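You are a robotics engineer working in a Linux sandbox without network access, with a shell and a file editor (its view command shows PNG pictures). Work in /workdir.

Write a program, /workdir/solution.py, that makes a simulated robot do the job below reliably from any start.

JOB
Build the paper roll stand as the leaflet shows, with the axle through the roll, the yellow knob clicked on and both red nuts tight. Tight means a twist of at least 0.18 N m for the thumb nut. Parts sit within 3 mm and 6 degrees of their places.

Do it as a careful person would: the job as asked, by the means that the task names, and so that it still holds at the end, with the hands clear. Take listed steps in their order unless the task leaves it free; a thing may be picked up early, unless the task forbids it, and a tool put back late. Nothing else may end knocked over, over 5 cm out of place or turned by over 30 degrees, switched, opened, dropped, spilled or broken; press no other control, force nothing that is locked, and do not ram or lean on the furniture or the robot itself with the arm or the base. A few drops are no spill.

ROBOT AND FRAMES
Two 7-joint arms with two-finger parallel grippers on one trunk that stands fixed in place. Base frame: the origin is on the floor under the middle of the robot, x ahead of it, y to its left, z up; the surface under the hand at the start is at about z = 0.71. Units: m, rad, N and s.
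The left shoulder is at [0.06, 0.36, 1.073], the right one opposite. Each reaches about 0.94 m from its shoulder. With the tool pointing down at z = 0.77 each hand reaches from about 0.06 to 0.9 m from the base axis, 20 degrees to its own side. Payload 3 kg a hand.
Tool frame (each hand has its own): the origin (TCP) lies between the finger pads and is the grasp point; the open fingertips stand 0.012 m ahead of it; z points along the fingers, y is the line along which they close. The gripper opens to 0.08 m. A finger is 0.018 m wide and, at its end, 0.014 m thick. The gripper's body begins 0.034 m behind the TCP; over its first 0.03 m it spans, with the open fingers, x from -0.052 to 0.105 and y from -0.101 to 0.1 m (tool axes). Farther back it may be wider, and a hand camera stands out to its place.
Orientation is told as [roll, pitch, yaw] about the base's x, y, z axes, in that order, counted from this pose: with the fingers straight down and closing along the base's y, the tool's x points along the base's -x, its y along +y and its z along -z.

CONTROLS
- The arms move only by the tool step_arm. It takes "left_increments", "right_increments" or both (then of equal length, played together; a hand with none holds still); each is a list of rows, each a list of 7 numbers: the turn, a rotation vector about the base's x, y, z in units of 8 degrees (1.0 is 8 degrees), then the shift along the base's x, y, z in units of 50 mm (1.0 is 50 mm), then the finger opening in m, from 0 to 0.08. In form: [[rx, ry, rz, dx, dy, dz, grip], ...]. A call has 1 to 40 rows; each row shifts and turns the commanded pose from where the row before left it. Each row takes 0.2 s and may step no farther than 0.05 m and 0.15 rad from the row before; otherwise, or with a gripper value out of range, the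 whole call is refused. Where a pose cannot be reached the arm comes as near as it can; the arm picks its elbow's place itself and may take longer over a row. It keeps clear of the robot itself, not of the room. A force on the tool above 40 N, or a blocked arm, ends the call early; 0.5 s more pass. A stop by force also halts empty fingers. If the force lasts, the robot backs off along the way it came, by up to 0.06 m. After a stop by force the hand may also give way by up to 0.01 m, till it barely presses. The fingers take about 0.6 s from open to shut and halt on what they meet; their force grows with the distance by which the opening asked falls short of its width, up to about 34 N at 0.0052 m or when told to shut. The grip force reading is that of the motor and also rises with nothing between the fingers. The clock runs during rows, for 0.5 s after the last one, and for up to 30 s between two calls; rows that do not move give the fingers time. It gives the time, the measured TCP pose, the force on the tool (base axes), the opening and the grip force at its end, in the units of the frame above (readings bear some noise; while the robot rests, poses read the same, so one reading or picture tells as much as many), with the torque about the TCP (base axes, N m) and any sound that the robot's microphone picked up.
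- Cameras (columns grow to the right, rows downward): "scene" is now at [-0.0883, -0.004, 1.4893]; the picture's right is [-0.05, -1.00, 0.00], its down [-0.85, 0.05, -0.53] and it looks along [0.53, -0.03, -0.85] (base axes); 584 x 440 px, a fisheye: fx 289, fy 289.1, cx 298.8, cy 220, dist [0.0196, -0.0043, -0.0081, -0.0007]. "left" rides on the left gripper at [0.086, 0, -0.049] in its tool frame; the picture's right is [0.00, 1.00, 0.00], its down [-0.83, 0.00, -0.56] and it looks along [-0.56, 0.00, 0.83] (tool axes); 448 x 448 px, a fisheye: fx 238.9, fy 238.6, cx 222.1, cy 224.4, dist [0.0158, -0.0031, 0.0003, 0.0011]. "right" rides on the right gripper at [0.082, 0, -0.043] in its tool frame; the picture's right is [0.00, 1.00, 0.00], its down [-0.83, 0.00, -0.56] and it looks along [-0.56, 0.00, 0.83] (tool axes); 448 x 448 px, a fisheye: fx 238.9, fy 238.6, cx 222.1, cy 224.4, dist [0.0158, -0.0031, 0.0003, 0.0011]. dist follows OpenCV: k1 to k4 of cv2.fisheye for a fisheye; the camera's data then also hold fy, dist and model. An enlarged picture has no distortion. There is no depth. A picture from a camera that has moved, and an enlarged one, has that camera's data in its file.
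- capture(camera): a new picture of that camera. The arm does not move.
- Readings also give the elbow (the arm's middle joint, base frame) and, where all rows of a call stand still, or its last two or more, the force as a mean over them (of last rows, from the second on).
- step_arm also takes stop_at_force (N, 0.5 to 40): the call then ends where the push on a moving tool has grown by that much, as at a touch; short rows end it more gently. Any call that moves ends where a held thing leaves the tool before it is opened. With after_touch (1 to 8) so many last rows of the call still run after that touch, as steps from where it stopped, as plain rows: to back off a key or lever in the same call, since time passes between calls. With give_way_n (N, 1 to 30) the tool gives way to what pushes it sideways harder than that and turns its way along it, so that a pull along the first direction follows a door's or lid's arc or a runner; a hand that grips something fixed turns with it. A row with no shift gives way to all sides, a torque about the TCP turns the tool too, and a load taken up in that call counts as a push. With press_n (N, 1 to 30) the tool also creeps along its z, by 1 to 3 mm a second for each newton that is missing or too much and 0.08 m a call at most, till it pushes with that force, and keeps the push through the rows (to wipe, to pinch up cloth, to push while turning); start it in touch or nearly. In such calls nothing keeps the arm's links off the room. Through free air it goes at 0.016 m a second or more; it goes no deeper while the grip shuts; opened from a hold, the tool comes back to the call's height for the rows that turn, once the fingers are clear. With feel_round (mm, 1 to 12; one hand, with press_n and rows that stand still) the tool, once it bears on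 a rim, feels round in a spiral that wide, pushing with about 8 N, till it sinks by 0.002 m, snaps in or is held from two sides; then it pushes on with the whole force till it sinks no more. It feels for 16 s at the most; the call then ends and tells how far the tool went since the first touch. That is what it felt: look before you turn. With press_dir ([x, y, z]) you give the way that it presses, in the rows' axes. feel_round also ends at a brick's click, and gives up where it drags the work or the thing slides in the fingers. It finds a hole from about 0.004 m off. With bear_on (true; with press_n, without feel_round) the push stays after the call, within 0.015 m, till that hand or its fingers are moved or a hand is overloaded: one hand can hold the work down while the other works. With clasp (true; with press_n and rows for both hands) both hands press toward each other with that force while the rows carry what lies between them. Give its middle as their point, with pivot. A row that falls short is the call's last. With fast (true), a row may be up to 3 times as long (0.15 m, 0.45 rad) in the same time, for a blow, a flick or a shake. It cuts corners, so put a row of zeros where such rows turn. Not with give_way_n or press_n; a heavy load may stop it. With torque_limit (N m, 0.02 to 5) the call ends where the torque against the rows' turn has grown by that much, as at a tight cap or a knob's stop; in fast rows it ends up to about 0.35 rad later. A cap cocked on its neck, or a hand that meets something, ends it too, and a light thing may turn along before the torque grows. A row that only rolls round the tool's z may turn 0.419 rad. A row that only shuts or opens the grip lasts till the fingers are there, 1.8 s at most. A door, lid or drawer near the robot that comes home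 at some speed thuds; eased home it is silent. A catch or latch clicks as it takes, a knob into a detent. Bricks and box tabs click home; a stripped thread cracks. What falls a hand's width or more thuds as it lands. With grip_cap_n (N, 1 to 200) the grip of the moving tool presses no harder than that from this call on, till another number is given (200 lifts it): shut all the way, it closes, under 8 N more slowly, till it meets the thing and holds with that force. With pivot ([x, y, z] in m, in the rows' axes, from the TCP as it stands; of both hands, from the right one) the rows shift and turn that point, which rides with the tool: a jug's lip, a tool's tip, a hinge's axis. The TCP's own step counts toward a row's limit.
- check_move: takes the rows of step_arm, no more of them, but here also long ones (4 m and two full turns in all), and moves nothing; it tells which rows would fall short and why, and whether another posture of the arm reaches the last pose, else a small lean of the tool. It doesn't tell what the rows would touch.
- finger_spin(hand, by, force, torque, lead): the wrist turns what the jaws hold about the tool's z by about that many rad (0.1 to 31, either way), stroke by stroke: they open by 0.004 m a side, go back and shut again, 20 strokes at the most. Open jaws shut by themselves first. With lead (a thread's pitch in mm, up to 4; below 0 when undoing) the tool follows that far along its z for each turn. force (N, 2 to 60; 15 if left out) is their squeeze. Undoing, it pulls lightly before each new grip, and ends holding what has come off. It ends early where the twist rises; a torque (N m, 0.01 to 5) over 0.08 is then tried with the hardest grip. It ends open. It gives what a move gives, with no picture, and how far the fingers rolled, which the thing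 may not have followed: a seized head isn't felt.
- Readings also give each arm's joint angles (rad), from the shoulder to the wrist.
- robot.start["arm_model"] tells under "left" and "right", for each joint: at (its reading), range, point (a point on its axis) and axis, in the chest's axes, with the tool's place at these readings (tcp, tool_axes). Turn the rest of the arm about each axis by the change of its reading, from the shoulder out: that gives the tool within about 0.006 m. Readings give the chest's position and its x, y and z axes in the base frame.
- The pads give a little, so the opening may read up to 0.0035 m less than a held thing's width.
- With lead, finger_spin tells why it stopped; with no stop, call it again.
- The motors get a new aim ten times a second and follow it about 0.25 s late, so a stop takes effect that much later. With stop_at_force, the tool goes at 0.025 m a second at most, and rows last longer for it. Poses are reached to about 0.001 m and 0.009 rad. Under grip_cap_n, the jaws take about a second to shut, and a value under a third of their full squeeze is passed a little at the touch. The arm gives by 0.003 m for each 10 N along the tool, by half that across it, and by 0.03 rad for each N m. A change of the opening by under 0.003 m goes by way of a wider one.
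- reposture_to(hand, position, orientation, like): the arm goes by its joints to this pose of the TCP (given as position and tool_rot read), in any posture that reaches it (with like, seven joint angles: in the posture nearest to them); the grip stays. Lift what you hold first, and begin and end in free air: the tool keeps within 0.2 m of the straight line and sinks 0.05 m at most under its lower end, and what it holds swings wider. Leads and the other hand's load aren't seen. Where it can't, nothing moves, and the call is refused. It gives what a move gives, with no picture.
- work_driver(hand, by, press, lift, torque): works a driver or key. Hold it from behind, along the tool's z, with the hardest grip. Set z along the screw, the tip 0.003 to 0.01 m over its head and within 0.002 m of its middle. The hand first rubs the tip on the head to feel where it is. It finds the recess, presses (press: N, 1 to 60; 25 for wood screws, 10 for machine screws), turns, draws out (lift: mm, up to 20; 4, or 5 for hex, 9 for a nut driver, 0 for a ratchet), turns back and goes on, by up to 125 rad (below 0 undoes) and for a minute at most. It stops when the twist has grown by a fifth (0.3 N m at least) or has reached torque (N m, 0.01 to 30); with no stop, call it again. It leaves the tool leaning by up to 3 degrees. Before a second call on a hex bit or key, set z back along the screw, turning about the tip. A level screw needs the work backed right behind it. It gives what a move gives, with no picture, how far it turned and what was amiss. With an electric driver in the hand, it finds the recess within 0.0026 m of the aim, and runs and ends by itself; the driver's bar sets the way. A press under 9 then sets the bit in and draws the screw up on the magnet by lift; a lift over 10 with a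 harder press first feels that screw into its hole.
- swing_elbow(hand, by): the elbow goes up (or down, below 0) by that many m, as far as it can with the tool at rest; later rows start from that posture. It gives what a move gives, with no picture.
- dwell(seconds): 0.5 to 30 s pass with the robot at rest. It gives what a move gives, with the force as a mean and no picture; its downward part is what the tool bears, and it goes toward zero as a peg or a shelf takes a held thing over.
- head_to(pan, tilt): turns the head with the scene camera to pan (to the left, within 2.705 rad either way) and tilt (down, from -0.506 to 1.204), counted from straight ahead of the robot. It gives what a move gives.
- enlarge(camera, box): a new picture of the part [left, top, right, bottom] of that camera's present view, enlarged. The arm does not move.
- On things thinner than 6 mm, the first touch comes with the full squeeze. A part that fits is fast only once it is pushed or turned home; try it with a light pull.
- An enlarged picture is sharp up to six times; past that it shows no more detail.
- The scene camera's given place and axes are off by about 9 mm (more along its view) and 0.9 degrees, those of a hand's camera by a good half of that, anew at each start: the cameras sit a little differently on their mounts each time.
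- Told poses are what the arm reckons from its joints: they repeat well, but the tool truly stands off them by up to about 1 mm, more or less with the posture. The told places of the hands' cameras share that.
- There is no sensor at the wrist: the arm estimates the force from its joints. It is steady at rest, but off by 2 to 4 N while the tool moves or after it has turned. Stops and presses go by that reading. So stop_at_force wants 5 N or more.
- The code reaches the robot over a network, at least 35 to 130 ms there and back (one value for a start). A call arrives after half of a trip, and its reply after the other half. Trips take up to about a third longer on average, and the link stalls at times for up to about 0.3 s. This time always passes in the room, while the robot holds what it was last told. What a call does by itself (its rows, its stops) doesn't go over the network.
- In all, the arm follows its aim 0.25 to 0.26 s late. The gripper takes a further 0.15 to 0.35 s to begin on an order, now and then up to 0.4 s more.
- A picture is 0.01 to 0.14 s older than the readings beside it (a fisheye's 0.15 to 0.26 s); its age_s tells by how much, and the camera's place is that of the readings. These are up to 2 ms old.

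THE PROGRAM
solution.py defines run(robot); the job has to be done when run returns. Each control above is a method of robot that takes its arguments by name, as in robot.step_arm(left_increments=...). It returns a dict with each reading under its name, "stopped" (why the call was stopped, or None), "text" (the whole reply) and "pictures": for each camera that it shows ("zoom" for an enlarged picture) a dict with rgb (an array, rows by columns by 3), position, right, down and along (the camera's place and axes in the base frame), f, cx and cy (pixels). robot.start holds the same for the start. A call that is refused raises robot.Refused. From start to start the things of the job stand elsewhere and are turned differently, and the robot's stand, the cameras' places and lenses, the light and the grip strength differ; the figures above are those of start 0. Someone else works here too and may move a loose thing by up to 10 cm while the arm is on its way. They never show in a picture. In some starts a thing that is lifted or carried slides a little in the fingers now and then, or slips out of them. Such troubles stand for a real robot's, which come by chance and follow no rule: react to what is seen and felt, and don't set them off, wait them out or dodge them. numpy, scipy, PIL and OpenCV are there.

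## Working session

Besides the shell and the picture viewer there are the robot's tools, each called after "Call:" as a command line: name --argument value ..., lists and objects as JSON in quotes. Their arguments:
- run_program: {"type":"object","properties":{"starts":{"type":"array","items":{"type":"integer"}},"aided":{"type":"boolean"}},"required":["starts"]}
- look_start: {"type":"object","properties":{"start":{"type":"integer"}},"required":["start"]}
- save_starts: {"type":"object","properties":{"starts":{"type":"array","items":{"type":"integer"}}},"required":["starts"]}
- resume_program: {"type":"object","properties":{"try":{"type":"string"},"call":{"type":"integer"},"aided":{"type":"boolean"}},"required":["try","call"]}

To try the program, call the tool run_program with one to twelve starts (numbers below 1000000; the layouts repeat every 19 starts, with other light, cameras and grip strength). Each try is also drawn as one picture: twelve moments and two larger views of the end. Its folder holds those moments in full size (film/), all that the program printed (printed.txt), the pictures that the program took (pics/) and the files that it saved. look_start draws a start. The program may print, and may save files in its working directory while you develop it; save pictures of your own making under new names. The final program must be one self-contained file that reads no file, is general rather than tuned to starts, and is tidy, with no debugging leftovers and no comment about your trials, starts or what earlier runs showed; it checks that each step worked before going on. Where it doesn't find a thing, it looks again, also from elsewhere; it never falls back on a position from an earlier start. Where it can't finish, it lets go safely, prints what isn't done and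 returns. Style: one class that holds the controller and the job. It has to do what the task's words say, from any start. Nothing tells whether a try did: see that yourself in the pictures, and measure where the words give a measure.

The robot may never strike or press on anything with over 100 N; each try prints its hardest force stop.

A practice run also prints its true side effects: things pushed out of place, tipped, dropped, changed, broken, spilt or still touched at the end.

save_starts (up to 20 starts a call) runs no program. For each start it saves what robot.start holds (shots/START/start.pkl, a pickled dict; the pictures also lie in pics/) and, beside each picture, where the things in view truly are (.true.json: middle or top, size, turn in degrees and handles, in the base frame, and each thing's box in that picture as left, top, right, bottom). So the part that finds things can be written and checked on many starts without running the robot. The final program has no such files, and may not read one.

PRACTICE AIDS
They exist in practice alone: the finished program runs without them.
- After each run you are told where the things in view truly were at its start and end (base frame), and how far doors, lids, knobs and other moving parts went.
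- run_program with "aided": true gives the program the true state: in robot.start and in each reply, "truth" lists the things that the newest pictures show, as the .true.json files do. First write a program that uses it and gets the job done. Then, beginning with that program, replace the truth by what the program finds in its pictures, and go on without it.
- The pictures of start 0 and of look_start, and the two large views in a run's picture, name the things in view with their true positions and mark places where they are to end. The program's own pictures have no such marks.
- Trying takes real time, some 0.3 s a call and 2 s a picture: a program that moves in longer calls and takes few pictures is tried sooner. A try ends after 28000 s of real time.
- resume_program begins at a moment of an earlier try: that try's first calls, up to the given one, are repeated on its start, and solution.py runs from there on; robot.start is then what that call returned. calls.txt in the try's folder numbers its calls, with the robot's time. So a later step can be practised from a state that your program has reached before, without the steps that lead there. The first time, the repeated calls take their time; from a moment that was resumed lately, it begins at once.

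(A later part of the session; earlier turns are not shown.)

```bash
cd /workdir && cat src/30_find.py
```

```text
    # ------------------------------------------------------------ finding

    def floor(self, pose):
        """The height of the board, tray or table under a place."""
        for support, height in (("board", 0.02), ("small tray", 0.004), ("large tray", 0.004)):
            if support in self.where:
                offset = carry(inv(self.where[support]), pose[:3, 3])
                if (np.abs(offset[:2]) < shape_of(support).solids[0].half[:2] - 0.005).all():
                    return TABLE + height
        return TABLE

    def spot(self, view, name):
        """Looks for a loose part in a picture; tells whether it is there."""
        self.where.pop(name, None)
        flat = name == "board" or "tray" in name
        others = [other for other in self.where if not flat and "tray" not in other and other != "board"
                  and other not in (*self.riders(name), *self.carried())]

        def occupied(point):
            return any(distance(shape_of(other).solids[:3], carry(inv(self.where[other]), [point]))[0] < 0.006
                       for other in others)

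        resting, askew = doubt(6, 6, 0.6, 0.2, 0.2, 2), doubt(6, 6, 5, 4, 4, 3)
        found = []
        for rank, pose in enumerate(self.candidates(view, name, occupied)):
            if name in SMALL:
                pose = raised(pose, self.floor(pose))
            for spread in (resting,) if flat or name in SMALL else (resting, askew):
                self.where[name] = pose
                share = self.fit([view], {name: spread}, 0.010)[name] + 0.12 * ("tray" in name)
                fitted = self.where.pop(name)
                if share > SEEN and self.evidence[0].seen > 0.5:
                    share *= 0.6 + 0.4 * self.evidence[0].filled.mean()
                    found.append((share - (0.04 if "tray" in name else 0.01) * rank - 0.06 * (spread is askew), fitted))
        share, pose = max(found, key=lambda item: item[0], default=(0, None))
        if share > SEEN:
            self.where[name] = pose
            self.follow(self.where)
            self.doubted.discard(name)
        return share > SEEN

    def search(self, first, *names):
        """Looks over the table, from one place after another, until these parts are found in their order."""
        missing = list(names)
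        for x, y, yaw in ((0.42, 0.36, 0), (0.58, 0.33, 0), (0.48, 0.08, -20), (0.4, 0.5, -60), (0.62, 0.1, -90)):
            for hand in (first, OTHER[first]):
                if not self.held[hand]:
                    self.go(hand, at(x, y * SIDE[hand], TABLE + 0.35) @ down(yaw * SIDE[hand], 15))
                view = self.look(hand)
                while missing and self.spot(view, missing[0]):
                    missing.pop(0)
                if not self.held[hand]:
                    self.park(hand)
                if not missing:
                    return
        self.doubted.update(missing)
        raise RuntimeError(f"the {missing[0]} is not to be seen")

    def calibrate(self):
        """Finds how the cameras truly sit on the hands, from three views of the board by each."""
        views = []
        for hand in HANDS:
            self.correction[hand] = np.eye(4)
            for reach, yaw, tilt in ((0.34, 0, 16), (0.27, -85, 38), (0.27, 35, 34)):
                poses = [self.facing(hand, self.where["board"][:3, 3], reach, yaw * share * SIDE[hand], tilt + more)
                         for share in (1, 0.7) for more in (0, 10, 20)]
                self.go(hand, poses[self.choose(hand, poses)])
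                views.append(self.look(hand, self.corners("board"), 0.025))
            self.park(hand)
        self.where["board"] = raised(level(self.where["board"]), TABLE + 0.02)
        self.fit(views, {"board": doubt(8, 8, 0.03, 0.05, 0.05, 3)}, 0.02, calibrate=True)
        if min(self.agreement([e for e in self.evidence if e.view is view]) for view in views) < SEEN - 0.12:
            raise RuntimeError("the board does not show alike in all pictures")

    def measure(self, cameras, spreads, search=0.006):
        """Measures parts anew. cameras: for each hand that looks, its points of interest.

        Each part has to be about where it is expected, but a held one may have slid in the fingers.
        Parts other than the first may be out of sight."""
        if "board" in spreads:
            self.where["board"] = raised(level(self.where["board"]), TABLE + 0.02)
        views = [self.look(hand, points) for hand, points in cameras.items()]
        before, results = (self.where, self.in_hand), []
        wide = {}
        while len(results) < 1 + bool(wide):
            self.where, self.in_hand = map(dict, before)
            if wide:
                self.fit(views, wide, search * 3)
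            shares = self.fit(views, spreads, search)
            shares = {name: share for i, (name, share) in enumerate(shares.items())
                      if i == 0 or sum(e.length.sum() for e in self.evidence if e.name == name) > 15}
            results.append((np.mean(list(shares.values())) - 0.03 * bool(wide), shares, self.where, self.in_hand))
            wide = {name: SLID if name in self.held.values() else spreads[name] * 3 for name, share in shares.items()
                    if name in self.held.values() or share < SEEN + 0.1} or wide
        _, shares, self.where, self.in_hand = max(results, key=lambda result: result[0])
        if missed := [name for name, share in shares.items() if share < SEEN - 0.07]:
            self.where, self.in_hand = before
            self.doubted.update(missed)
            raise RuntimeError(f"the {missed[0]} is not where it was")
        self.doubted -= set(shares)

    def watch(self, hand, point, yaws, reach=0.28, tilt=50):
        """Brings a free hand's camera to look at a point, with the first of these headings that it can take."""
        poses = [self.facing(hand, point, reach + more, yaw, tilt - steeper)
                 for more, steeper in ((0, 0), (0, 12), (0.06, 6), (0.06, 22)) for yaw in yaws]
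        self.go(hand, poses[self.choose(hand, poses, room=0.03)])

    def around(self, name, x=0.0, y=0.0, z=0.0, size=0.03):
        """Points that span a ball around a place on a part."""
        return carry(self.where[name], np.vstack([np.eye(3), -np.eye(3)]) * size + [x, y, z])

    def on_board(self, name):
        return inv(self.where["board"]) @ self.where[name]

    def confirm(self, name, seat, marks):
        """Counts a part as mounted if it was measured with its marks where that seat on the board has them."""
        if np.linalg.norm(carry(self.on_board(name), marks) - carry(seat, marks), axis=1).max() > 0.0045:
            raise RuntimeError(f"the {name} does not sit in its place")
        self.mounted[name] = "board", seat

    # ------------------------------------------------------------ handling

    def close_on(self, hand, name, width):
        self.set_grip(hand, 0.0)
        if not -0.006 < self.opening(hand) - width < 0.003:
            self.set_grip(hand, min(width + 0.018, OPEN))
            self.doubted.add(name)
            raise RuntimeError(f"the fingers did not close on the {name} as they should")
        self.held[hand], self.in_hand[hand] = name, inv(self.tool(hand)) @ self.where[name]
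        self.taken_at[hand] = self.aim[hand]

    def let_go(self, hand, back=0.05, extra=0.016):
        """Opens the fingers a little and draws them back."""
        self.held[hand] = None
        self.entry.pop(hand, None)
        self.set_grip(hand, min(self.opening(hand) + extra, OPEN))
        if back:
            self.move(hand, self.aim[hand] @ at(z=-back))

    def take(self, hand, name, grasp, width, spread=LYING):
        """Grips a part at a grasp given in its frame; a part that looks alike all round is taken as is handy."""
        def goal(pose):
            lowest = self.hull(hand, pose @ grasp)[:, 2].min()
            return at(z=max(self.floor(pose @ grasp) + 0.0015 - lowest, 0)) @ pose @ grasp

        self.set_grip(hand, min(width + 0.018, OPEN))
        poses = [self.where[name] @ turn("z", yaw) for yaw in (YAWS if name in SMALL else [0])]
        poses.sort(key=lambda pose: abs(self.heading(hand, pose @ grasp)[0]))
        self.where[name] = poses[self.choose(hand, [goal(pose) for pose in poses], [name, *self.riders(name)])]
        self.go(hand, goal(self.where[name]) @ at(z=-0.07))
        self.measure({hand: self.corners(name)}, {name: spread})
        self.move(hand, goal(self.where[name]) @ at(z=-0.028), speed=0.1)
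        self.measure({hand: self.corners(name)}, {name: spread / 2})
        self.move(hand, goal(self.where[name]) @ at(z=-0.024), settle=0)
        if not self.creep(hand, goal(self.where[name])):
            self.doubted.add(name)
            raise RuntimeError(f"the {hand} hand met something on its way to the {name}")
        self.close_on(hand, name, width)

    def bring(self, hand, target):
        """The tool pose that puts the held part at target."""
        return target @ inv(self.where[self.held[hand]]) @ self.aim[hand]

    def line_up(self, hand, target, spreads, cameras, marks, precision=0.0005):
        """Measures the held part against its seat and moves it until its marks are where target() has them."""
        name = self.held[hand]
        for attempt in range(6):
            if attempt < 3:
                self.measure(cameras, {part: spread / (1 + 2 * attempt) for part, spread in spreads.items()})
            miss = carry(target(), marks) - carry(self.where[name], marks)
            if np.linalg.norm(miss, axis=1).max() < precision * (1 + attempt / 2):
                self.entry.setdefault(hand, self.aim[hand])
                return
            shift_only = len(marks) == 1 and apart(self.where[name], target())[1] < 0.6
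            goal = at(*miss[0]) @ self.where[name] if shift_only else target()
            self.move(hand, self.bring(hand, goal), speed=0.05, settle=3)
        raise RuntimeError(f"the {name} cannot be lined up")

    def put_down(self, hand):
        """Lays a long part back where it was taken, and any other at the most open place on the small tray."""
        name = self.held[hand]
        poses = [self.taken_at[hand]]
        if name in SMALL or name in FORKS:
            others = np.vstack([self.corners(other) for other in self.where if other != name and "tray" not in other])
            places = [self.where["small tray"] @ at(x, y, 0.004) for x, y in product((-0.06, -0.03, 0, 0.03, 0.06),
                                                                                    repeat=2)]
            place = max(places, key=lambda p: np.linalg.norm(others - p[:3, 3], axis=1).min())
            poses = [at(*place[:3, 3]) @ turn("z", yaw) @ at(*-self.where[name][:3, 3]) @ self.tool(hand)
                     for yaw in YAWS]
            poses = [at(z=place[2, 3] - self.hull(hand, pose)[:, 2].min()) @ pose for pose in poses]
        pose = poses[self.choose(hand, [at(z=0.02) @ pose for pose in poses])]
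        self.go(hand, at(z=0.02) @ pose)
        self.creep(hand, pose, 0.008, 6)
        self.doubted.add(name)
        self.let_go(hand)

    def recover(self):
        """Gets the hands clear after something has gone wrong, and looks for the parts that may have moved."""
        self.note(self.robot.dwell(seconds=1.5))
        self.aim = {hand: self.tool(hand) for hand in HANDS}
        for hand in filter(self.lost, HANDS):
            self.doubted.add(self.held[hand])
            self.held[hand] = None
        for hand, name in self.held.items():
            if name and (name in self.mounted or name == self.held[OTHER[hand]]):
                self.let_go(hand)
            elif name and hand in self.entry:
                self.creep(hand, self.entry.pop(hand), 0.03, 15)
            elif not name and self.aim[hand][2, 3] < TABLE + 0.25:
                self.let_go(hand, 0.05, 0.016 * (self.grip[hand] == 0))
        for hand in sorted(HANDS, key=lambda hand: self.held[hand] is not None):
            if self.held[hand] in self.doubted:
                self.put_down(hand)
            if not self.held[hand]:
                self.set_grip(hand, OPEN)
                self.park(hand)
        self.doubted -= {name for name, (carrier, _) in self.mounted.items() if carrier == "board"}
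        for name in sorted(self.doubted):
            self.search("right" if name in SMALL or name in FORKS else "left", name)
```

```bash
cd /workdir && cat src/40_job.py src/90_run.py
```

```text
    # ------------------------------------------------------------ the job

    def survey(self):
        for hand in HANDS:
            self.park(hand)
        self.search("right", "board")
        self.calibrate()
        self.search("right", *FORKS, "small tray", *SMALL)
        self.search("left", "ledge", "bar", "axle", "roll", "large tray")

    def hand_over(self, name):
        """The right hand offers a side piece so that the left can grip it from its forked end."""
        face_down = self.in_hand["right"][2, 2] > 0
        offer = at(0.45, -0.04, TABLE + 0.16) @ turn("z", 90) @ turn("y", -45) @ turn("x", 180 * face_down)
        grasp = FORK_GRASPS[int(face_down)]
        self.go("right", self.bring("right", offer))
        self.set_grip("left", 0.074)
        self.go("left", self.where[name] @ grasp @ at(z=-0.06))
        self.measure({"left": self.corners(name)}, {name: LOOSE})
        self.move("left", self.where[name] @ grasp @ at(z=-0.035), speed=0.1)
        self.measure({"left": self.corners(name)}, {name: LOOSE / 2})
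        if not self.creep("left", self.where[name] @ grasp):
            raise RuntimeError("the left hand bumped into the side piece")
        self.close_on("left", name, 0.054)
        self.let_go("right", 0.08)
        self.park("right")

    def mount_fork(self, name):
        if self.held["left"] != name:
            if self.held["right"] != name:
                lying = turn("x", 180 * (self.where[name][2, 2] < 0))
                self.take("right", name, lying @ at(0.016, 0, 0.0085) @ down(), 0.054)
            self.hand_over(name)
        taken = [seat[0, 3] for seat in self.riders("board").values()]
        slots = [at(x, SLOT_Y * MM) for x in (-SLOT_X * MM, SLOT_X * MM) if x not in taken]
        slots.sort(key=lambda slot: apart(self.where["board"] @ slot, at(0.06, 0.36, TABLE))[0])
        seats = [slot @ turn("z", yaw) @ turn("y", -90) for slot in slots for yaw in (0, 180)]
        poses = [self.bring("left", self.where["board"] @ seat @ at(0.019)) for seat in seats]
        order = sorted(range(len(seats)), key=lambda i: (i // 2, self.heading("left", poses[i])[2]))
        seat = seats[order[self.choose("left", [poses[i] for i in order], ["board"])]]

        def target(gap=0.019):
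            return self.where["board"] @ seat @ at(gap)

        self.go("left", self.bring("left", target(0.04)))
        self.measure({"left": self.corners("board")}, {name: HELD * 1.5, "board": BOARD})
        self.move("left", self.bring("left", target()), speed=0.05)
        self.line_up("left", target, {name: HELD, "board": BOARD / 2}, {"left": self.corners(name)}, [[-0.015, 0, 0]])
        self.press("left", 10, 2.4)
        if self.on_board(name)[2, 3] > 0.012:
            self.press("left", 12, feel_round=4)
        self.press("left", 12, 1)
        if self.on_board(name)[2, 3] > 0.003:
            raise RuntimeError(f"the {name} does not go down into its slot")
        self.let_go("left", 0.04)
        self.measure({"left": self.corners(name)}, {name: LOOSE / 2, "board": BOARD / 2})
        self.confirm(name, seat, [[0, 0, 0], [0.04, 0, 0]])

    def plan_slide(self):
        """A way for the board to lie crosswise between the trays, studs toward the robot, and what is in it."""
        board, footprint = self.where["board"], [box(-150, 150, -75, 75, -99, 99)]
        walls = np.vstack([self.corners(name) for name in ("large tray", "small tray", "ledge")])[::3]
        small = np.array([self.where[name][:3, 3] for name in SMALL])
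        depth = self.where["large tray"][0, 3]
        middle = (self.corners("large tray")[:, 1].min() + self.corners("small tray")[:, 1].max()) / 2
        plans = []
        for x, y, yaw, early in product(depth + np.arange(-0.09, 0.02, 0.015), middle + np.arange(-0.05, 0.051, 0.01),
                                        (-90, -80, -100), (1.0, 3.0)):
            shift, angle = np.array([x, y, board[2, 3]]) - board[:3, 3], wrap(yaw - yaw_of(board))
            way = [at(*shift * min(t * early, 1)) @ board @ turn("z", angle * max(1 - (1 - t) * (1 + early) / 2, 0))
                   for t in np.linspace(0, 1, 25)]
            gaps = np.array([distance(footprint, carry(inv(pose), np.vstack([small, walls]))) for pose in way[2::2]])
            hindering = [name for name, gap in zip(SMALL, gaps.min(0)) if gap < 0.03]
            cost = (-10 * min(gaps[:, len(SMALL):].min(), 0.02) + 0.02 * len(hindering) + 0.001 * abs(yaw + 90)
                    + 0.3 * abs(x - depth + 0.02) + 0.1 * abs(y - middle) + 5 * max(self.stretch(way[-1]) - 0.74, 0))
            plans.append((cost, way, hindering))
        return min(plans, key=lambda plan: plan[0])[1:]

    @staticmethod
    def stretch(board):
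        """How far the left arm has to reach for the farther slot."""
        slots = carry(board, [[s * SLOT_X * MM, SLOT_Y * MM, 0] for s in (-1, 1)])
        return np.linalg.norm(slots[:, :2] - [0.06, 0.36], axis=1).max()

    def put_aside(self, name):
        """Moves a nut or the knob out of the way."""
        self.park("left")
        if self.held["right"] != name:
            self.take("right", name, at(z=0.016) @ down(), 0.028, UPRIGHT)
        self.put_down("right")
        self.measure({"right": self.around(name)}, {name: UPRIGHT})

    def turn_board(self):
        """Slides the board round by its mounted side piece, so that both hands can work on the axle's ends."""
        if self.held["right"]:
            self.put_aside(self.held["right"])
        for _ in range(3):
            if abs(wrap(yaw_of(self.where["board"]) + 90)) < 18 and self.stretch(self.where["board"]) < 0.765:
                return
            way, hindering = self.plan_slide()
            for name in hindering:
                self.put_aside(name)
            self.park("right")
            name, seat = next(iter(self.riders("board").items()))
            lengths = []
            for grasp in FORK_GRASPS:
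                yaws = np.array([self.heading("left", pose @ seat @ grasp)[::2] for pose in way])
                free = (yaws[:, 1] < WRIST) & (np.abs(np.diff(yaws[:, 0], prepend=yaws[0, 0])) < 90)
                lengths.append(np.cumprod(free).sum())
            self.take("left", name, FORK_GRASPS[np.argmax(lengths)], 0.054, LOOSE / 2)
            self.doubted.add("board")
            grip = inv(way[0]) @ at(z=0.0005) @ self.aim["left"]
            route = self.route("left", [pose @ grip for pose in way[:max(lengths)]], 0.012)
            arrived = self.play({"left": route + route[-1:] * 2}, stop_at_force=16)
            self.where["board"] = self.where[name] @ inv(seat)
            self.let_go("left", 0.09)
            self.measure({"left": self.corners("board")}, {"board": BOARD * 2}, 0.012)
            if not arrived:
                raise RuntimeError("the board caught on something")
        raise RuntimeError("the board does not come round")

    def point_right(self, name):
        """Counts a part whose ends are alike as pointing the way the board does."""
        if self.where[name][1, 0] > 0:
            self.where[name] = self.where[name] @ turn("z", 180)

    def thread_roll(self):
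        """Slides the axle through the roll as that lies on its tray, sighting along it."""
        if self.held["left"] != "axle":
            self.watch("left", self.where["roll"][:3, 3], [-90, -60, 0], 0.24, 30)
            self.measure({"left": self.corners("roll")}, {"roll": LYING / 2})
            self.take("left", "axle", at(-0.0115, 0, 0.002) @ down(0, -18), 0.028)
        self.point_right("roll")

        def target(tip=-0.115, rise=0.0):
            """The axle in line with the roll, its tip at that place along it."""
            return level(self.where["roll"]) @ at(tip - AXLE, 0, rise)

        self.go("left", self.bring("left", target(-0.125, 0.05)))
        self.measure({"left": None}, {"axle": HELD, "roll": ALONG}, 0.01)
        self.move("left", self.bring("left", target(-0.125)), self.bring("left", target()), speed=0.05)
        self.line_up("left", target, {"axle": HELD, "roll": doubt(0.5, 1, 1, 0.2, 0.2, 0.2)},
                     {"left": self.around("axle", 0.1, size=0.02)}, [[AXLE, 0, 0]], 0.001)
        for tip in (-0.08, 0.12):
            through = self.creep("left", self.bring("left", target(tip)), 0.04)
            before = self.where["roll"]
            self.measure({"left": self.around("roll", -0.105, size=0.04)}, {"roll": doubt(4, 1, 1, 0.2, 0.2, 0.2)})
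            if not through or apart(before, self.where["roll"])[0] > 0.015:
                raise RuntimeError("the axle does not go through the roll")
        self.creep("left", self.bring("left", target(AXLE - AXLE_X, -0.003)))
        self.let_go("left", 0.08)
        self.measure({"left": self.corners("axle")}, {"axle": LOOSE / 2, "roll": LYING / 2})
        self.where["roll"] = level(self.where["roll"])
        self.mounted["axle"] = "roll", at(carry(inv(self.where["roll"]), self.where["axle"][:3, 3])[0], 0, -0.0035)

    def mount_roll(self):
        if self.held["left"] != "roll":
            if "axle" not in self.mounted:
                self.thread_roll()
            self.take("left", "roll", at(0.015, 0, 0.003) @ down(), 0.056)

        def target(height=0.129):
            """The roll over the stand, with equal room to the side piece for its end and for the axle's head."""
            shift = np.clip(-(self.mounted["axle"][1][0, 3] + 0.125) / 2, -0.002, 0.002)
            return self.where["board"] @ at(shift, SLOT_Y * MM, height)

        self.go("left", self.bring("left", target(0.145)))
        self.watch("right", carry(self.where["board"], [0.06, 0.035, 0.07]), [45, 60, 30, 75], 0.3, 52)
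        cameras = {"left": None, "right": np.vstack([self.corners(name) for name in ("axle", *FORKS)])}
        self.measure(cameras, {"roll": HELD, "board": BOARD})
        self.line_up("left", target, {"roll": HELD, "board": BOARD / 2}, cameras, ENDS, 0.001)
        if not self.creep("left", self.bring("left", target(AXLE_Z - 0.002))):
            raise RuntimeError("the axle does not go down into the side pieces")
        self.let_go("left", 0.07)
        self.where["axle"] = at(z=0.005) @ self.where["axle"]
        del self.mounted["axle"]
        self.measure(cameras, {"roll": LOOSE / 2, "axle": LOOSE / 2, "board": BOARD / 2})
        for name, height in (("axle", AXLE_Z), ("roll", AXLE_Z - 0.0035)):
            self.confirm(name, at(self.on_board(name)[0, 3], SLOT_Y * MM, height), [[0, 0, 0], [0.1, 0, 0]])
        self.park("right")

    def slide(self, hand, x, **options):
        """Moves what the hand holds along the board to that place; tells whether it got there untouched."""
        along = x - self.on_board(self.held[hand])[0, 3]
        return self.creep(hand, at(*self.where["board"][:3, 0] * along) @ self.aim[hand], **options)

    def mount_knob(self):
        """The left hand holds the axle by its head while the right pushes the knob on."""
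        self.park("left")
        if self.held["right"] != "knob":
            self.take("right", "knob", at(z=0.017) @ down(0, -15), 0.028, UPRIGHT)

        def target(gap=0.018):
            return self.where["axle"] @ at(AXLE + gap) @ turn("y", 90)

        self.go("right", self.bring("right", at(z=0.04) @ target(0.03)))
        self.move("right", self.bring("right", target()), speed=0.1)
        facing = yaw_of(self.where["board"]) + 90
        self.watch("left", target()[:3, 3], [facing, facing - 15, facing - 30, facing - 45], 0.27, 55)
        tip = self.around("axle", AXLE + 0.012, size=0.035)
        self.measure({"right": None, "left": tip}, {"knob": HELD, "board": BOARD})
        self.line_up("right", target, {"knob": HELD / 2, "axle": ALONG}, {"right": tip, "left": tip},
                     [[0, 0, 0]], 0.0007)
        self.take("left", "axle", at(-0.0165) @ down(0, -30), 0.028, ALONG)
        self.slide("left", -AXLE_X + 0.001, speed=0.01)
        for beyond in (0.002, 0.005, 0.008, None):
            free = beyond and self.slide("right", AXLE_X - beyond, speed=0.012, force=15)
            if self.reading.get("heard") and self.on_board("knob")[0, 3] < AXLE_X + 0.005:
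                break
            if not free:
                raise RuntimeError("the knob does not click on")
        self.mounted["axle"] = "board", at(-AXLE_X, SLOT_Y * MM, AXLE_Z)
        self.mounted["knob"] = "board", at(AXLE_X, SLOT_Y * MM, AXLE_Z) @ turn("y", 90)
        self.let_go("right", 0.04)
        self.slide("left", -AXLE_X, speed=0.01)
        self.let_go("left", 0.04)
        self.follow(self.where)
        self.park("right")

    def mount_ledge(self):
        if self.held["left"] != "ledge":
            self.point_right("ledge")
            self.take("left", "ledge", at(-0.025, 0, 0.014) @ down(), 0.058)
        forks = sorted(FORKS, key=lambda name: self.mounted[name][1][0, 3])

        def target(height=PRONG_Z + 0.005):
            """The ledge with its windows over the prongs, however the side pieces lean."""
            left, right = (carry(self.where[name], [PRONG_Z, 0, 0]) for name in forks)
            yaw = np.degrees(np.arctan2(*(right - left)[1::-1]))
            return at(*((left + right) / 2 + [0, 0, height - PRONG_Z])) @ turn("z", yaw)

        self.go("left", self.bring("left", target(PRONG_Z + 0.028)))
        self.watch("right", carry(self.where["board"], [0.1, 0.035, 0.08]), [45, 60, 30, 75], 0.27, 52)
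        self.measure({"left": None, "right": None}, {"ledge": HELD * 1.5, "board": BOARD})
        self.move("left", self.bring("left", target()), speed=0.05)
        leaning = doubt(0.3, 0.5, 0.5, 0.3, 0.7, 0.3)
        self.line_up("left", target, {"ledge": HELD, "fork1": leaning, "fork2": leaning},
                     {"left": None, "right": self.around(forks[1], 0.07, size=0.05)}, ENDS, 0.0008)
        self.creep("left", at(z=LEDGE_Z - PRONG_Z - 0.006) @ self.aim["left"], 0.01, 6)
        if self.on_board("ledge")[2, 3] > LEDGE_Z + 0.004:
            raise RuntimeError("the ledge does not go down over the prongs")
        self.let_go("left", 0.07)
        self.measure({"left": None, "right": None}, {"ledge": LOOSE / 2, "board": BOARD / 2})
        self.confirm("ledge", at(0, SLOT_Y * MM, LEDGE_Z), ENDS)

    def mount_bar(self):
        """Held by its end, clear of the stand, the bar goes over the far stud first and then over the near one."""
        far, near = [[STUD_X * MM, 0, 0]], [[-STUD_X * MM, 0, 0]]
        if self.held["left"] != "bar":
            self.point_right("bar")
            self.take("left", "bar", at(-0.136, 0, 0.0155) @ down(180, 50), 0.022)

        def target(height, tilt=1.5):
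            return self.where["board"] @ at(STUD_X * MM, STUD_Y * MM, height) @ turn("y", tilt) @ at(-STUD_X * MM)

        self.go("left", self.bring("left", target(STUD_Z + 0.05)))
        self.watch("right", carry(target(STUD_Z), far[0]), [45, 60, 30, 75], 0.2, 40)
        self.measure({"left": None, "right": None}, {"bar": HELD, "board": BOARD}, 0.01)
        self.move("left", self.bring("left", target(STUD_Z + 0.012)), speed=0.05)
        cameras = {"left": None, "right": self.around("bar", 0.12, size=0.035)}
        spreads = {"bar": HELD / 2, "board": BOARD / 2}
        self.line_up("left", lambda: target(STUD_Z + 0.008), spreads, cameras, far)
        self.creep("left", at(z=-0.012) @ self.aim["left"], 0.01, 6)
        self.line_up("left", lambda: target(STUD_Z - 0.004), spreads, cameras, near, 0.0007)
        self.creep("left", at(z=-0.008) @ self.aim["left"], 0.01, 6)
        self.creep("left", self.bring("left", target(0.0015, 0.2)), 0.01, 6)
        if carry(self.on_board("bar"), near)[0, 2] > 0.012:
            raise RuntimeError("the bar does not go down over the studs")
        self.let_go("left", 0.05, 0.01)
        self.where["bar"] = target(0, 0)
        self.measure({"left": None, "right": None}, {"bar": doubt(1, 1, 1, 0.1, 0.5, 0.3), "board": BOARD / 2})
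        self.confirm("bar", at(0, STUD_Y * MM), ENDS)

    def at_stud(self, side, height, yaw):
        """A pose on the axis of the left or right stud, turned from facing the stand."""
        return self.where["board"] @ at(-SIDE[side] * STUD_X * MM, STUD_Y * MM, height) @ turn("z", 90 + yaw)

    def start_nut(self, name, side):
        """Sets a nut on a stud and gives it a first turn."""
        self.park("left")
        if self.held["right"] != name:
            self.take("right", name, at(z=0.016) @ down(), 0.027, UPRIGHT)

        def target():
            return self.at_stud(side, STUD_Z + 0.012, STROKES[side][0])

        self.go("right", self.bring("right", at(z=0.02) @ target()))
        self.measure({"right": None}, {"board": BOARD})
        self.move("right", self.bring("right", target()), speed=0.05)
        self.line_up("right", target, {name: HELD / 2, "board": BOARD / 2},
                     {"right": self.around(name, z=-0.015, size=0.045)}, [[0, 0, 0]], 0.0004)
        self.creep("right", at(z=-0.01) @ self.aim["right"])
        self.press("right", 5, 1)
        self.press("right", 4, 0.6, [self.bring("right", self.where[name] @ turn("z", -10 * k)) for k in range(1, 6)])
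        if self.on_board(name)[2, 3] > STUD_Z - 0.003:
            self.press("right", 6, 1, feel_round=3)
        if self.on_board(name)[2, 3] > STUD_Z - 0.003:
            raise RuntimeError(f"the {name} does not go over its stud")
        self.let_go("right", 0, 0.008)
        self.mounted[name] = "board", inv(self.where["board"]) @ self.at_stud(side, self.on_board(name)[2, 3], 0)

    def nut_grasp(self, name, hand, share=0.0):
        """The tool pose on a mounted nut, at that share of a stroke."""
        height = 0.012 + max(self.on_board(name)[2, 3], 0.014) - 0.0006 * share
        return self.at_stud(hand, height, np.interp(share, (0, 1), STROKES[hand])) @ down()

    def stroke(self, name, hand, steps=1):
        """One turn of a nut with the hardest grip; returns the opening and the twist felt after each step."""
        self.move(hand, self.nut_grasp(name, hand), settle=1)
        self.set_grip(hand, 0.0)
        felt = []
        for share in np.arange(1, steps + 1) / steps:
            goal = self.nut_grasp(name, hand, share)
            arrived = self.play({hand: self.route(hand, [goal], 0.04) + [goal]})
            felt.append((self.opening(hand), self.reading[hand + "_wrist_torque"][2]))
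            if not arrived or self.opening(hand) < 0.022:
                raise RuntimeError(f"the {name} cannot be turned")
        self.set_grip(hand, 0.036)
        return np.transpose(felt)

    def tighten(self, name, hand):
        """Runs a nut down, then turns on until the twist is high and the fingers ride over its corners."""
        self.park(OTHER[hand])
        self.set_grip(hand, 0.04)
        if apart(self.aim[hand], self.nut_grasp(name, hand))[0] > 0.02:
            self.go(hand, at(z=0.025) @ self.nut_grasp(name, hand))
            self.measure({hand: None}, {"board": BOARD})
            self.creep(hand, self.nut_grasp(name, hand))
        for _ in range(12):
            self.measure({hand: self.around(name, size=0.04)},
                         {name: doubt(0.2, 0.2, 2, 0.1, 0.1, 0.1), "board": BOARD / 2})
            height = self.on_board(name)[2, 3]
            self.mounted[name] = "board", inv(self.where["board"]) @ self.at_stud(hand, height, 0)
            strokes = int((height - 0.0106) / 0.0002)
            for _ in range(min(strokes, 8)):
                self.stroke(name, hand)
            for _ in range(4 * (strokes <= 0)):
                openings, twists = self.stroke(name, hand, 9)
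                if (openings - np.minimum.accumulate(openings)).max() > 0.0011 and twists.max() > 0.3:
                    self.move(hand, at(z=0.04) @ self.aim[hand])
                    return
        raise RuntimeError(f"the {name} does not get tight")

    def attempt(self, step, *arguments):
        """Does a step, recovering and trying again if it goes wrong; tells whether it worked."""
        for trial in range(6):
            try:
                if trial:
                    self.recover()
                step(*arguments)
                return True
            except (RuntimeError, self.robot.Refused) as trouble:
                print(f"Trouble: {trouble}.")
        return False

    def clear_hands(self):
        for hand in HANDS:
            if self.held[hand]:
                self.put_down(hand)
            self.park(hand)

    def build(self):
        steps = [("finding the parts", self.survey),
                 ("the first side piece", self.mount_fork, "fork1"),
                 ("turning the board", self.turn_board),
                 ("the second side piece", self.mount_fork, "fork2"),
                 ("the roll on its axle", self.mount_roll),
                 ("the knob", self.mount_knob),
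                 ("the ledge", self.mount_ledge),
                 ("the bar", self.mount_bar),
                 ("setting on the right nut", self.start_nut, "nut1", "right"),
                 ("tightening the right nut", self.tighten, "nut1", "right"),
                 ("setting on the left nut", self.start_nut, "nut2", "left"),
                 ("tightening the left nut", self.tighten, "nut2", "left")]
        while steps and self.attempt(*steps[0][1:]):
            steps.pop(0)
        self.attempt(self.clear_hands)
        print("Not done: " + ", ".join(step[0] for step in steps) + "." if steps else "The stand is built.")


def run(robot):
    StandBuilder(robot).build()
```

```bash
cd /workdir && cat build.py dev.py t.py; cat off.py; cat kin.py; cat fs.py ps.py
```

```text
"build.py            -> final solution.py;  build.py MAIN.py [mark.pkl] -> dev build (optionally resuming from a saved state)"
import sys,glob,base64,zlib,pickle
files=sorted(glob.glob('/workdir/src/[0-9]*.py'))
if len(sys.argv)>1: files=[f for f in files if not f.endswith('90_run.py')]
s=''.join(open(f).read() for f in files)
if len(sys.argv)>1:
    s+='\n'+open('/workdir/dev.py').read()+'\n'+open('/workdir/'+sys.argv[1]).read()
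    if len(sys.argv)>2:
        d=open(sys.argv[2],'rb').read(); s+=f'\nSTATE={base64.b64encode(zlib.compress(d))!r}\n'; print('resume at call',pickle.loads(d)['calls'])
open('/workdir/solution.py','w').write(s)

# ---- development hooks
import pickle, time, traceback, base64, zlib, sys, builtins
np.set_printoptions(precision=2, suppress=True, linewidth=170)
LOG=[]
def log(*a): LOG.append(' '.join(map(str,a)))
def print(*a): log('>>>',*a); builtins.print(*a)
def show(T): return f'{np.round(T[:3,3]*1000,1)} {np.round(Rotation.from_matrix(T[:3,:3]).as_euler("xyz",degrees=True),1)}'
def overlay(view, evidence):
    im=np.clip(view.rgb*min(2.0,150/np.percentile(view.rgb,75)),0,255).astype(np.uint8).copy()
    for e in evidence:
        if e.view is view:
            for u,t in zip(e.pixels,e.trust): cv2.circle(im,(int(u[0]*16),int(u[1]*16)),14,(0,255,0) if t>.5 else (255,0,255),-1,cv2.LINE_AA,4)
    return im
STATE=None
class Spy:
    def __init__(s,r): s.r=r; s.start=r.start; s.Refused=r.Refused; s.n=0; s.loud=True
    def __getattr__(s,k):
        f=getattr(s.r,k)
        def g(**a):
            s.n+=1
            r=f(**a)
            opts={x:y for x,y in a.items() if 'increments' not in x}
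            if k=='check_move' and 'fall short' in r['text']: log(f' #{s.n} check:',r['text'][:260].replace('\n',' '))
            if k not in('capture','enlarge','check_move') and (opts or r.get('stopped') or r.get('heard') or 'out of reach' in r['text']):
                hs=[h for h in HANDS if h+'_increments' in a or a.get('hand')==h]
                extra=[l for l in r['text'].split('\n') if not l.startswith(('left_','right_','time_s','chest','head pan','truth','left joints','right joints'))]
                log(f' #{s.n} t={r["time_s"]:.0f} {k} {opts}',*[f'{h[0]} {np.array(r[h+"_position"])*1000} F{np.array(r[h+"_contact_force"]).round(1)} T{np.array(r[h+"_wrist_torque"])} o{r[h+"_opening"]*1000:.1f}' for h in hs],' '.join(extra)[:400])
            return r
        return g
class Dev(StandBuilder):
    views=[]; n=0; quiet=False; fits=[]; skip=0
    def __init__(self,robot):
        robot=Spy(robot); self.stepno=0
        if STATE:
            self.__dict__.update(pickle.loads(zlib.decompress(base64.b64decode(STATE)))); robot.n=self.calls
            self.robot=robot; Dev.skip=self.stepno; self.stepno=0
        else: super().__init__(robot)
    def mark(self,label):
        d={k:v for k,v in self.__dict__.items() if k not in('robot','evidence')}; d['calls']=self.robot.n
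        d['lens']={h:{k:v for k,v in l.items() if k!='rgb'} for h,l in self.lens.items()}
        d['reading']={k:v for k,v in self.reading.items() if k not in('pictures','text','arm_model')}
        pickle.dump(d,open(f'mark_{label}.pkl','wb')); log(f'== {label} call {self.robot.n} t={self.reading["time_s"]:.0f}')
    def attempt(self,step,*a):
        if self.stepno<Dev.skip: self.stepno+=1; return True
        def traced(*a):
            try: step(*a)
            except Exception as e: log('!!',[f'{f.name}:{f.lineno}' for f in traceback.extract_tb(e.__traceback__)[1:]]); raise
        log('== begin',step.__name__,a)
        r=super().attempt(traced,*a); self.stepno+=1
        if r: self.mark(f'{self.stepno}')
        return r
    def recover(self):
        Dev.troubles=getattr(Dev,'troubles',0)+1; self.mark(f'T{Dev.troubles}'); log('recover',self.held,self.doubted); super().recover(); log('recovered',self.held)
    def look(self,*a,**k):
        v=super().look(*a,**k); v.index=len(self.views); self.views.append(v); return v
    def spot(self,view,name,*a,**k):
        self.quiet=True; self.tried=[]; r=super().spot(view,name,*a,**k); self.quiet=False
        log(' spot',name,'view',view.index,show(self.where[name]) if r else None,' '.join(self.tried)); return r
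    tried=[]
    def confirm(self,name,seat,marks):
        log('  seat',name,show(inv(seat)@self.on_board(name))); super().confirm(name,seat,marks)
    def line_up(self,hand,target,spreads,cameras,marks,*a):
        super().line_up(hand,target,spreads,cameras,marks,*a); log('  lined',((carry(target(),marks)-carry(self.where[self.held[hand]],marks))*1000).ravel())
    def stroke(self,name,hand,steps=1):
        r=super().stroke(name,hand,steps); log('  stroke',f'{self.on_board(name)[2,3]*1000:.1f}',(r[0]*1000).round(1),r[1]); return r
    def measure(self,cameras,spreads,*a):
        before=dict(self.where); self.quiet=True; first=len(self.fits); got=[]
        self.got=got
        try: super().measure(cameras,spreads,*a)
        finally:
            self.quiet=False; self.got=None
            log(f' meas {first+1}-{len(self.fits)} #{self.robot.n}',' | '.join(f'{n} '+'/'.join(f'{g[n]:.2f}' for g in got if n in g)+f' {show(inv(before[n])@self.where[n])}' for n in spreads))
    got=None
    def fit(self,views,spreads,*a,**k):
        before=dict(self.where); corr=dict(self.correction); self.evidence=[]
        r=super().fit(views,spreads,*a,**k)
        if self.quiet and self.got is None and self.evidence: self.tried.append(f'{list(r.values())[0]:.2f}*{self.evidence[0].filled.mean():.1f}')
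        if self.got is not None or not self.quiet:
            Dev.n+=1
            if self.got is not None: self.got.append(r)
            else: log(f' fit {Dev.n} #{self.robot.n} v{[v.index for v in views]}',' | '.join(f'{n} {r[n]:.2f} {show(inv(before[n])@self.where[n])}' for n in r),[round(float(self.agreement([e for e in self.evidence if e.view is v])),2) for v in views])
            cv2.imwrite(f'fit{Dev.n:03d}.jpg',np.hstack([overlay(v,self.evidence) for v in views])[:,:,::-1])
            self.fits.append(dict(views=[v.index for v in views],spreads=spreads,a=a,k=k,where=before,corr=corr,mounted=dict(self.mounted),held=dict(self.held),reading={k:v for k,v in self.reading.items() if k.endswith(('position','rot','opening'))}))
        return r
    def dump(self):
        open('log.txt','w').write('\n'.join(LOG)+'\n')
        for v in self.views:
            v.contrast=None; v.lens={k:x for k,x in v.lens.items() if k!='rgb'}; v.rgb=cv2.imencode('.jpg',v.rgb,[1,97,cv2.IMWRITE_JPEG_SAMPLING_FACTOR,cv2.IMWRITE_JPEG_SAMPLING_FACTOR_444])[1]
        pickle.dump(dict(views=self.views,fits=self.fits,where=self.where,corr=self.correction,mount=self.mount),open('log.pkl','wb'))
def run(robot):
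    s=Dev(robot)
    try: main(s)
    except Exception: print(traceback.format_exc(limit=-3))
    s.dump()
def main(s):
    s.build()
"offline helpers: load source + logs"
import glob,pickle,json,sys,types
exec(''.join(open(f).read() for f in sorted(glob.glob('/workdir/src/[0-9]*.py')))+'\n'+open('/workdir/dev.py').read())
from sheet import sheet
print=builtins.print
START=pickle.load(open('/workdir/shots/0/start.pkl','rb'))
def load(path):
    l=pickle.load(open(path+'/log.pkl','rb'))
    for v in l['views']:
        if v.rgb.ndim<3: v.rgb=cv2.imdecode(v.rgb,1)
        v.contrast=contrast_image(v.rgb)
    s=StandBuilder(types.SimpleNamespace(start=START))
    return s,l
def refit(s,l,n,spreads=None):
    f=l['fits'][n-1]; s.where=dict(f['where']); s.correction=dict(f['corr']); s.mounted=dict(f.get('mounted',{})); s.held=dict(f.get('held',s.held)); s.reading=f.get('reading',s.reading)
    return s.fit([l['views'][i] for i in f['views']],spreads or f['spreads'],*f['a'],**f['k'])
def truth(n):
    T={}
    for c in ('left','right','scene'):
        cur=json.load(open(f'/workdir/shots/{n%19}/pics/000_{c}.true.json'))['things']
        for t in cur: T[(t['name'],tuple(t['centre']))]=t
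    return list(T.values())
def tune(name,make,p,cases,steps=(.6,.3,.15)):
    "coordinate descent on shape parameters; cases = [(run,[fit numbers])]"
    L=[(load('runs/'+r),ns) for r,ns in cases]
    def score(p):
        SHAPES[name].solids=make(**p); tot=0
        for (s,l),ns in L:
            for n in ns:
                refit(s,l,n)
                for e in s.evidence:
                    if e.name.startswith(name): tot+=(e.strength*np.exp(-.5*(e.places/np.maximum(1,.00025*e.scale)[:,None])**2)).max(1)@e.length/e.length.sum()
        return tot
    best=score(p); print(name,round(best,3),p)
    for st in steps:
        for k in p:
            for sg in (1,-1):
                moved=False
                while (sc:=score(q:={**p,k:round(p[k]+sg*st,2)}))>best: best,p,moved=sc,q,True
                if moved: break
        print(name,round(best,3),p)
import numpy as np,pickle,json
exec(open('lib0.py').read())
st=pickle.load(open('shots/0/start.pkl','rb')); AM=st['arm_model']; CH=np.array([0,0,1.073])
def rod(a,t):
    K=np.array([[0,-a[2],a[1]],[a[2],0,-a[0]],[-a[1],a[0],0]]); return np.eye(3)+np.sin(t)*K+(1-np.cos(t))*K@K
def fk(h,q):
    m=AM[h]; R=np.eye(3); t=CH.copy(); ax=[];pt=[]
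    for a,p,d in zip(np.array(m['axis']),np.array(m['point']),q-np.array(m['at'])):
        a=a/np.linalg.norm(a); ax.append(R@a); pt.append(R@p+t); Q=rod(a,d); t=t+R@(p-Q@p); R=R@Q
    return R@m['tcp']+t,R@np.array(m['tool_axes']).T,np.array(ax),np.array(pt)
def ik(h,p,R,q,it=60):
    lo,hi=np.array(AM[h]['range']).T; lo=lo+.05; hi=hi-.05; q=np.array(q,float); mid=(lo+hi)/2; mid[1]=0; mid[3]=2
    for i in range(it):
        P,Q,ax,pt=fk(h,q); e=np.r_[p-P,.3*cv2.Rodrigues(R@Q.T)[0].ravel()]
        J=np.vstack([np.cross(ax,P-pt).T,.3*ax.T]); Ji=J.T@np.linalg.inv(J@J.T+1e-4*np.eye(6))
        u=(q-mid)/(hi-lo)*2
        dq=Ji@e+(np.eye(7)-Ji@J)@(-.1*u**3-.05*q*[0,0,1,0,0,0,0])*(i<it-15); q=np.clip(q+dq*min(1,.4/abs(dq).max()),lo,hi)
    return q,np.linalg.norm(e),pt
def best(h,p,R):
    out=[]
    for q7 in (-2.5,-.8,1):
        for q5 in (-1,0,1):
            q,e,pt=ik(h,np.array(p),R,[0,0,0,2,q5,1,q7])
            if e<1e-3:
                lo,hi=np.array(AM[h]['range']).T; out.append((np.min(np.minimum(q-lo,hi-q)),q,pt))
    return max(out,key=lambda o:o[0]) if out else None
def lean(az,phi):
    "tool points down and toward azimuth az, leaning phi, camera on that side (top)"
    return Rz((az+180)*D)@Ry(phi*D)@R0
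np.set_printoptions(precision=2,suppress=True,linewidth=150)
"fs.py RUN n1 n2 ... -> tmp/a.png of fit overlays"
import sys,cv2,numpy as np
from sheet import sheet
ims=[];lab=[]
for n in sys.argv[2:]:
    im=cv2.imread(f'runs/{sys.argv[1]}/fit{int(n):03d}.jpg')[:,:,::-1]
    for i in range(im.shape[1]//448): ims.append(im[:,i*448:i*448+448]); lab.append(n)
sheet(ims,'tmp/a.png',min(4,len(ims)),448,lab)
"ps.py RUN fits(a,b) views(a,b) -> tmp/a.png"
exec(open('off.py').read())
r='runs/'+sys.argv[1]; ims=[]; lab=[]
for n in filter(None,sys.argv[2].split(',')):
    im=cv2.imread(f'{r}/fit{int(n):03d}.jpg')[:,:,::-1]
    for i in range(im.shape[1]//448): ims.append(im[:,i*448:i*448+448]); lab.append('f'+n)
if len(sys.argv)>3:
    s,l=load(r)
    for n in sys.argv[3].split(','):
        if int(n)<len(l['views']): ims.append(overlay(l['views'][int(n)],[])); lab.append('v'+n)
sheet(ims,'tmp/a.png',min(4,len(ims)),448 if len(ims)<5 else 360,lab)
```

View /workdir/start0/pics/000_scene.png

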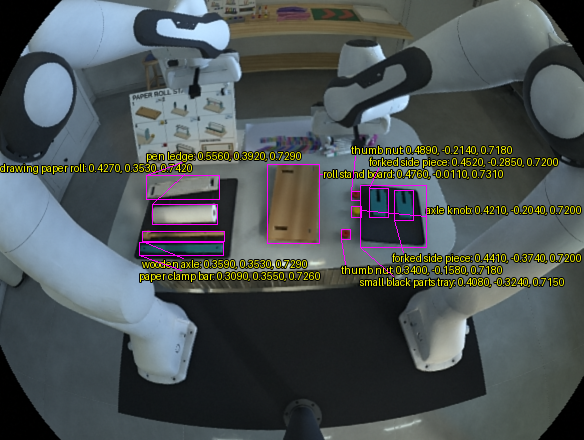

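```bash
cd /workdir && ls runs | tail -8; ls runs/024_start0 | grep -v fit | head -30; nproc; free -g; grep -n "==" runs/024_start0/log.txt; sed -n '/begin start_nut/,/== 10/p' runs/024_start0/log.txt | cut -c1-220 | head -70
```

```text
023_start6
023_start7
024_start0
024_start1
024_start2
024_start5
024_start6
024_start7
calls.txt
film
film.png
log.pkl
log.txt
mark_1.pkl
mark_10.pkl
mark_11.pkl
mark_12.pkl
mark_13.pkl
mark_2.pkl
mark_3.pkl
mark_4.pkl
mark_5.pkl
mark_6.pkl
mark_7.pkl
mark_8.pkl
mark_9.pkl
pics
printed.txt
solution.py
2
               total        used        free      shared  buff/cache   available
Mem:               3           0           3           0           0           3
Swap:              0           0           0
1:== begin survey ()
15:== 1 call 30 t=52
16:== begin mount_fork ('fork1',)
30:== 2 call 64 t=120
31:== begin turn_board ()
38:== 3 call 78 t=145
39:== begin mount_fork ('fork2',)
54:== 4 call 116 t=202
55:== begin mount_roll ()
82:== 5 call 173 t=281
83:== begin mount_knob ()
97:== 6 call 214 t=349
98:== begin mount_ledge ()
110:== 7 call 243 t=383
111:== begin mount_bar ()
127:== 8 call 277 t=424
128:== begin start_nut ('nut1', 'right')
140:== 9 call 298 t=459
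141:== begin tighten ('nut1', 'right')
179:== 10 call 506 t=824
180:== begin start_nut ('nut2', 'left')
192:== 11 call 531 t=854
193:== begin tighten ('nut2', 'left')
232:== 12 call 699 t=1176
233:== begin clear_hands ()
234:== 13 call 700 t=1180
== begin start_nut ('nut1', 'right')
 meas 120-120 #282 nut1 0.80 [1.8 1.2 0.3] [ 0.  -0.1 -0. ]
 meas 121-121 #284 nut1 0.74 [-0.4 -0.2 -0. ] [ 0. -0. -0.]
 #286 t=439 step_arm {'stop_at_force': 9} r [ 488.4 -213.6  726.8] F[-1.4 -0.9  1.8] T[-0.23 -0.18  0.19] o44.7 
 meas 122-122 #289 board 0.83 [-0.4  2.   0.2] [-0.   0.  -0.1]
 meas 123-125 #291 nut1 0.81/0.81/0.80 [-1.5  1.6  1.3] [-0.   0.1 -0. ] | board 0.81/0.81 [-0.6 -0.2  0.1] [ 0. -0.  0.]
 meas 126-128 #293 nut1 0.80/0.80/0.79 [0.1 0.1 0.1] [-0.   0.1 -0. ] | board 0.81/0.81 [-0.1 -0.  -0.3] [-0. -0.  0.]
  lined [ 0.1   0.06 -0.19]
 #294 t=448 step_arm {'stop_at_force': 9} r [ 415.8 -137.9  770.2] F[-1.  -0.1 -0.9] T[ 0.01 -0.04  0.1 ] o27.0 
 #295 t=450 step_arm {'press_n': 5} r [ 416.2 -137.7  768.5] F[-2.5 -1.2  5.1] T[-0.06 -0.1   0.07] o27.0 
 #296 t=452 step_arm {'press_n': 4} r [ 415.5 -140.   764.6] F[1.  0.6 0.6] T[0.07 0.04 0.16] o27.0 
 #297 t=458 step_arm {'press_n': 6, 'feel_round': 3} r [ 415.6 -140.8  762.4] F[ 1.4 -2.9 -1.4] T[ 0.1  -0.02  0.09] o27.0 the right tool went since the first touch: [0.0004, -0.001, 0.0001] stopped in row 6 (right hand)
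== 9 call 298 t=459
== begin tighten ('nut1', 'right')
 meas 129-129 #300 nut1 0.85 [ 0.1 -0.3 -0.5] [-0.  0. -0.] | board 0.87 [0.3 0.6 0.4] [-0.  -0.1  0.2]
  stroke 16.1 [27.2] [0.25]
  stroke 16.1 [25.5] [0.2]
  stroke 16.1 [27.] [0.11]
  stroke 16.1 [26.5] [0.22]
  stroke 16.1 [26.2] [0.2]
  stroke 16.1 [27.2] [0.07]
  stroke 16.1 [25.5] [0.16]
  stroke 16.1 [27.] [0.16]
 meas 130-130 #335 nut1 0.87 [-0.8  1.3 -2.4] [-0.1 -0.1  0. ] | board 0.89 [-0.8 -0.7 -0.1] [-0.   0.  -0.5]
  stroke 13.8 [26.2] [0.28]
  stroke 13.8 [26.5] [0.26]
  stroke 13.8 [27.2] [0.17]
  stroke 13.8 [25.5] [0.26]
  stroke 13.8 [27.2] [0.15]
  stroke 13.8 [26.2] [0.18]
  stroke 13.8 [26.5] [0.29]
  stroke 13.8 [27.2] [0.17]
 meas 131-131 #368 nut1 0.87 [-1.2  1.  -1.4] [-0.1 -0.1  0. ] | board 0.89 [-0.6 -0.7  0.1] [ 0.  -0.  -0.3]
  stroke 12.2 [25.5] [0.24]
  stroke 12.2 [27.] [0.3]
  stroke 12.2 [26.5] [0.23]
  stroke 12.2 [26.5] [0.16]
  stroke 12.2 [27.2] [0.16]
  stroke 12.2 [25.5] [0.17]
  stroke 12.2 [27.] [0.28]
  stroke 12.2 [26.5] [0.23]
 meas 132-132 #403 nut1 0.83 [-1.5  1.2 -1.9] [-0.1 -0.1  0. ] | board 0.89 [-0.9 -1.1 -0. ] [-0.   0.  -0.4]
  stroke 10.4 [26.5 26.2 26.2 26.2 26.2 26.2 26.2 26.  26. ] [0.03 0.14 0.04 0.11 0.03 0.03 0.15 0.05 0.21]
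  stroke 10.4 [27.2 27.2 27.2 27.2 27.2 27.2 27.2 27.2 27.2] [0.01 0.01 0.21 0.07 0.16 0.16 0.17 0.12 0.28]
  stroke 10.4 [25.5 25.5 25.5 25.5 25.5 25.5 25.5 25.5 25.5] [0.15 0.12 0.15 0.08 0.14 0.17 0.23 0.14 0.16]
  stroke 10.4 [27. 27. 27. 27. 27. 27. 27. 27. 27.] [0.04 0.04 0.1  0.09 0.13 0.05 0.12 0.16 0.27]
 meas 133-133 #454 nut1 0.81 [-1.7  1.2 -1. ] [-0.1 -0.1  0. ] | board 0.89 [-0.8 -1.2 -0. ] [-0.   0.  -0.3]
  stroke 9.4 [25.7 25.5 25.5 25.5 25.5 25.5 25.3 25.3 25.3] [ 0.05 -0.02  0.06  0.1   0.15  0.09  0.14  0.11  0.19]
  stroke 9.4 [27. 27. 27. 27. 27. 27. 27. 27. 27.] [0.13 0.15 0.   0.24 0.13 0.14 0.19 0.21 0.14]
  stroke 9.4 [25.3 25.3 25.3 25.3 25.3 25.3 25.3 25.5 25.7] [0.02 0.03 0.17 0.1  0.26 0.42 0.51 0.53 0.55]
  stroke 9.4 [26.7 26.  25.5 26.  26.7 27.  27.  26.  25.3] [0.14 0.18 0.38 0.46 0.26 0.43 0.31 0.01 0.6 ]
== 10 call 506 t=824
== begin start_nut ('nut2', 'left')
 meas 134-134 #510 nut2 0.86 [-1.1  2.2  0.5] [-0.  -0.1  0. ]
 meas 135-135 #513 nut2 0.86 [-0.3 -0.1 -0. ] [-0. -0.  0.]
 #515 t=834 step_arm {'stop_at_force': 9} r [ 339.6 -157.1  726.5] F[ 0.9 -0.6  0.9] T[0.14 0.16 0.27] o45.2 
 meas 136-136 #518 board 0.81 [ 0.  -1.7 -0.2] [-0.1  0.1 -0.3]
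 meas 137-139 #520 nut2 0.82/0.83/0.83 [-0.4  1.4  0.3] [-0.1  0.   0. ] | board 0.80/0.80 [-0.3  0.1  0.1] [ 0.1  0.1 -0. ]
 meas 140-142 #522 nut2 0.83/0.83/0.83 [-0.  0.  0.] [-0.  0.  0.] | board 0.80/0.80 [-0.1  0.1 -0.3] [ 0.  -0.1 -0. ]
 meas 143-145 #524 nut2 0.84/0.83/0.84 [ 0. -0. -0.] [-0. -0.  0.] | board 0.80/0.80 [-0.1  0.1 -0. ] [ 0. -0.  0.]
  lined [-0.01  0.94 -0.61]
 #528 t=849 step_arm {'stop_at_force': 9} r [398.1 113.9 770.1] F[ 1.1 -1.4  0.7] T[ 0.18 -0.02 -0.01] o27.0 
 #529 t=851 step_arm {'press_n': 5} r [397.9 114.3 763.7] F[-1.4 -0.9  1. ] T[ 0.25  0.07 -0.01] o27.0 
 #530 t=853 step_arm {'press_n': 4} r [397.6 115.1 762.3] F[-1.7 -1.8  2.5] T[ 0.22 -0.1   0.12] o27.0 
== 11 call 531 t=854
== begin tighten ('nut2', 'left')
 meas 146-146 #537 board 0.88 [ 1.8 -0.9  0.3] [-0.2  0.  -0.1]
 #538 t=868 step_arm {'stop_at_force': 9} l [396.1 114.7 758.3] F[-0.4 -1.1  1.2] T[ 0.15 -0.12  0.04] o40.3 
 meas 147-147 #539 nut2 0.84 [-0.7  0.2 -0.5] [-0.  -0.2  0. ] | board 0.88 [-0.3  0.4 -0. ] [0.2 0.  0.1]
  stroke 15.9 [27.] [0.04]
```

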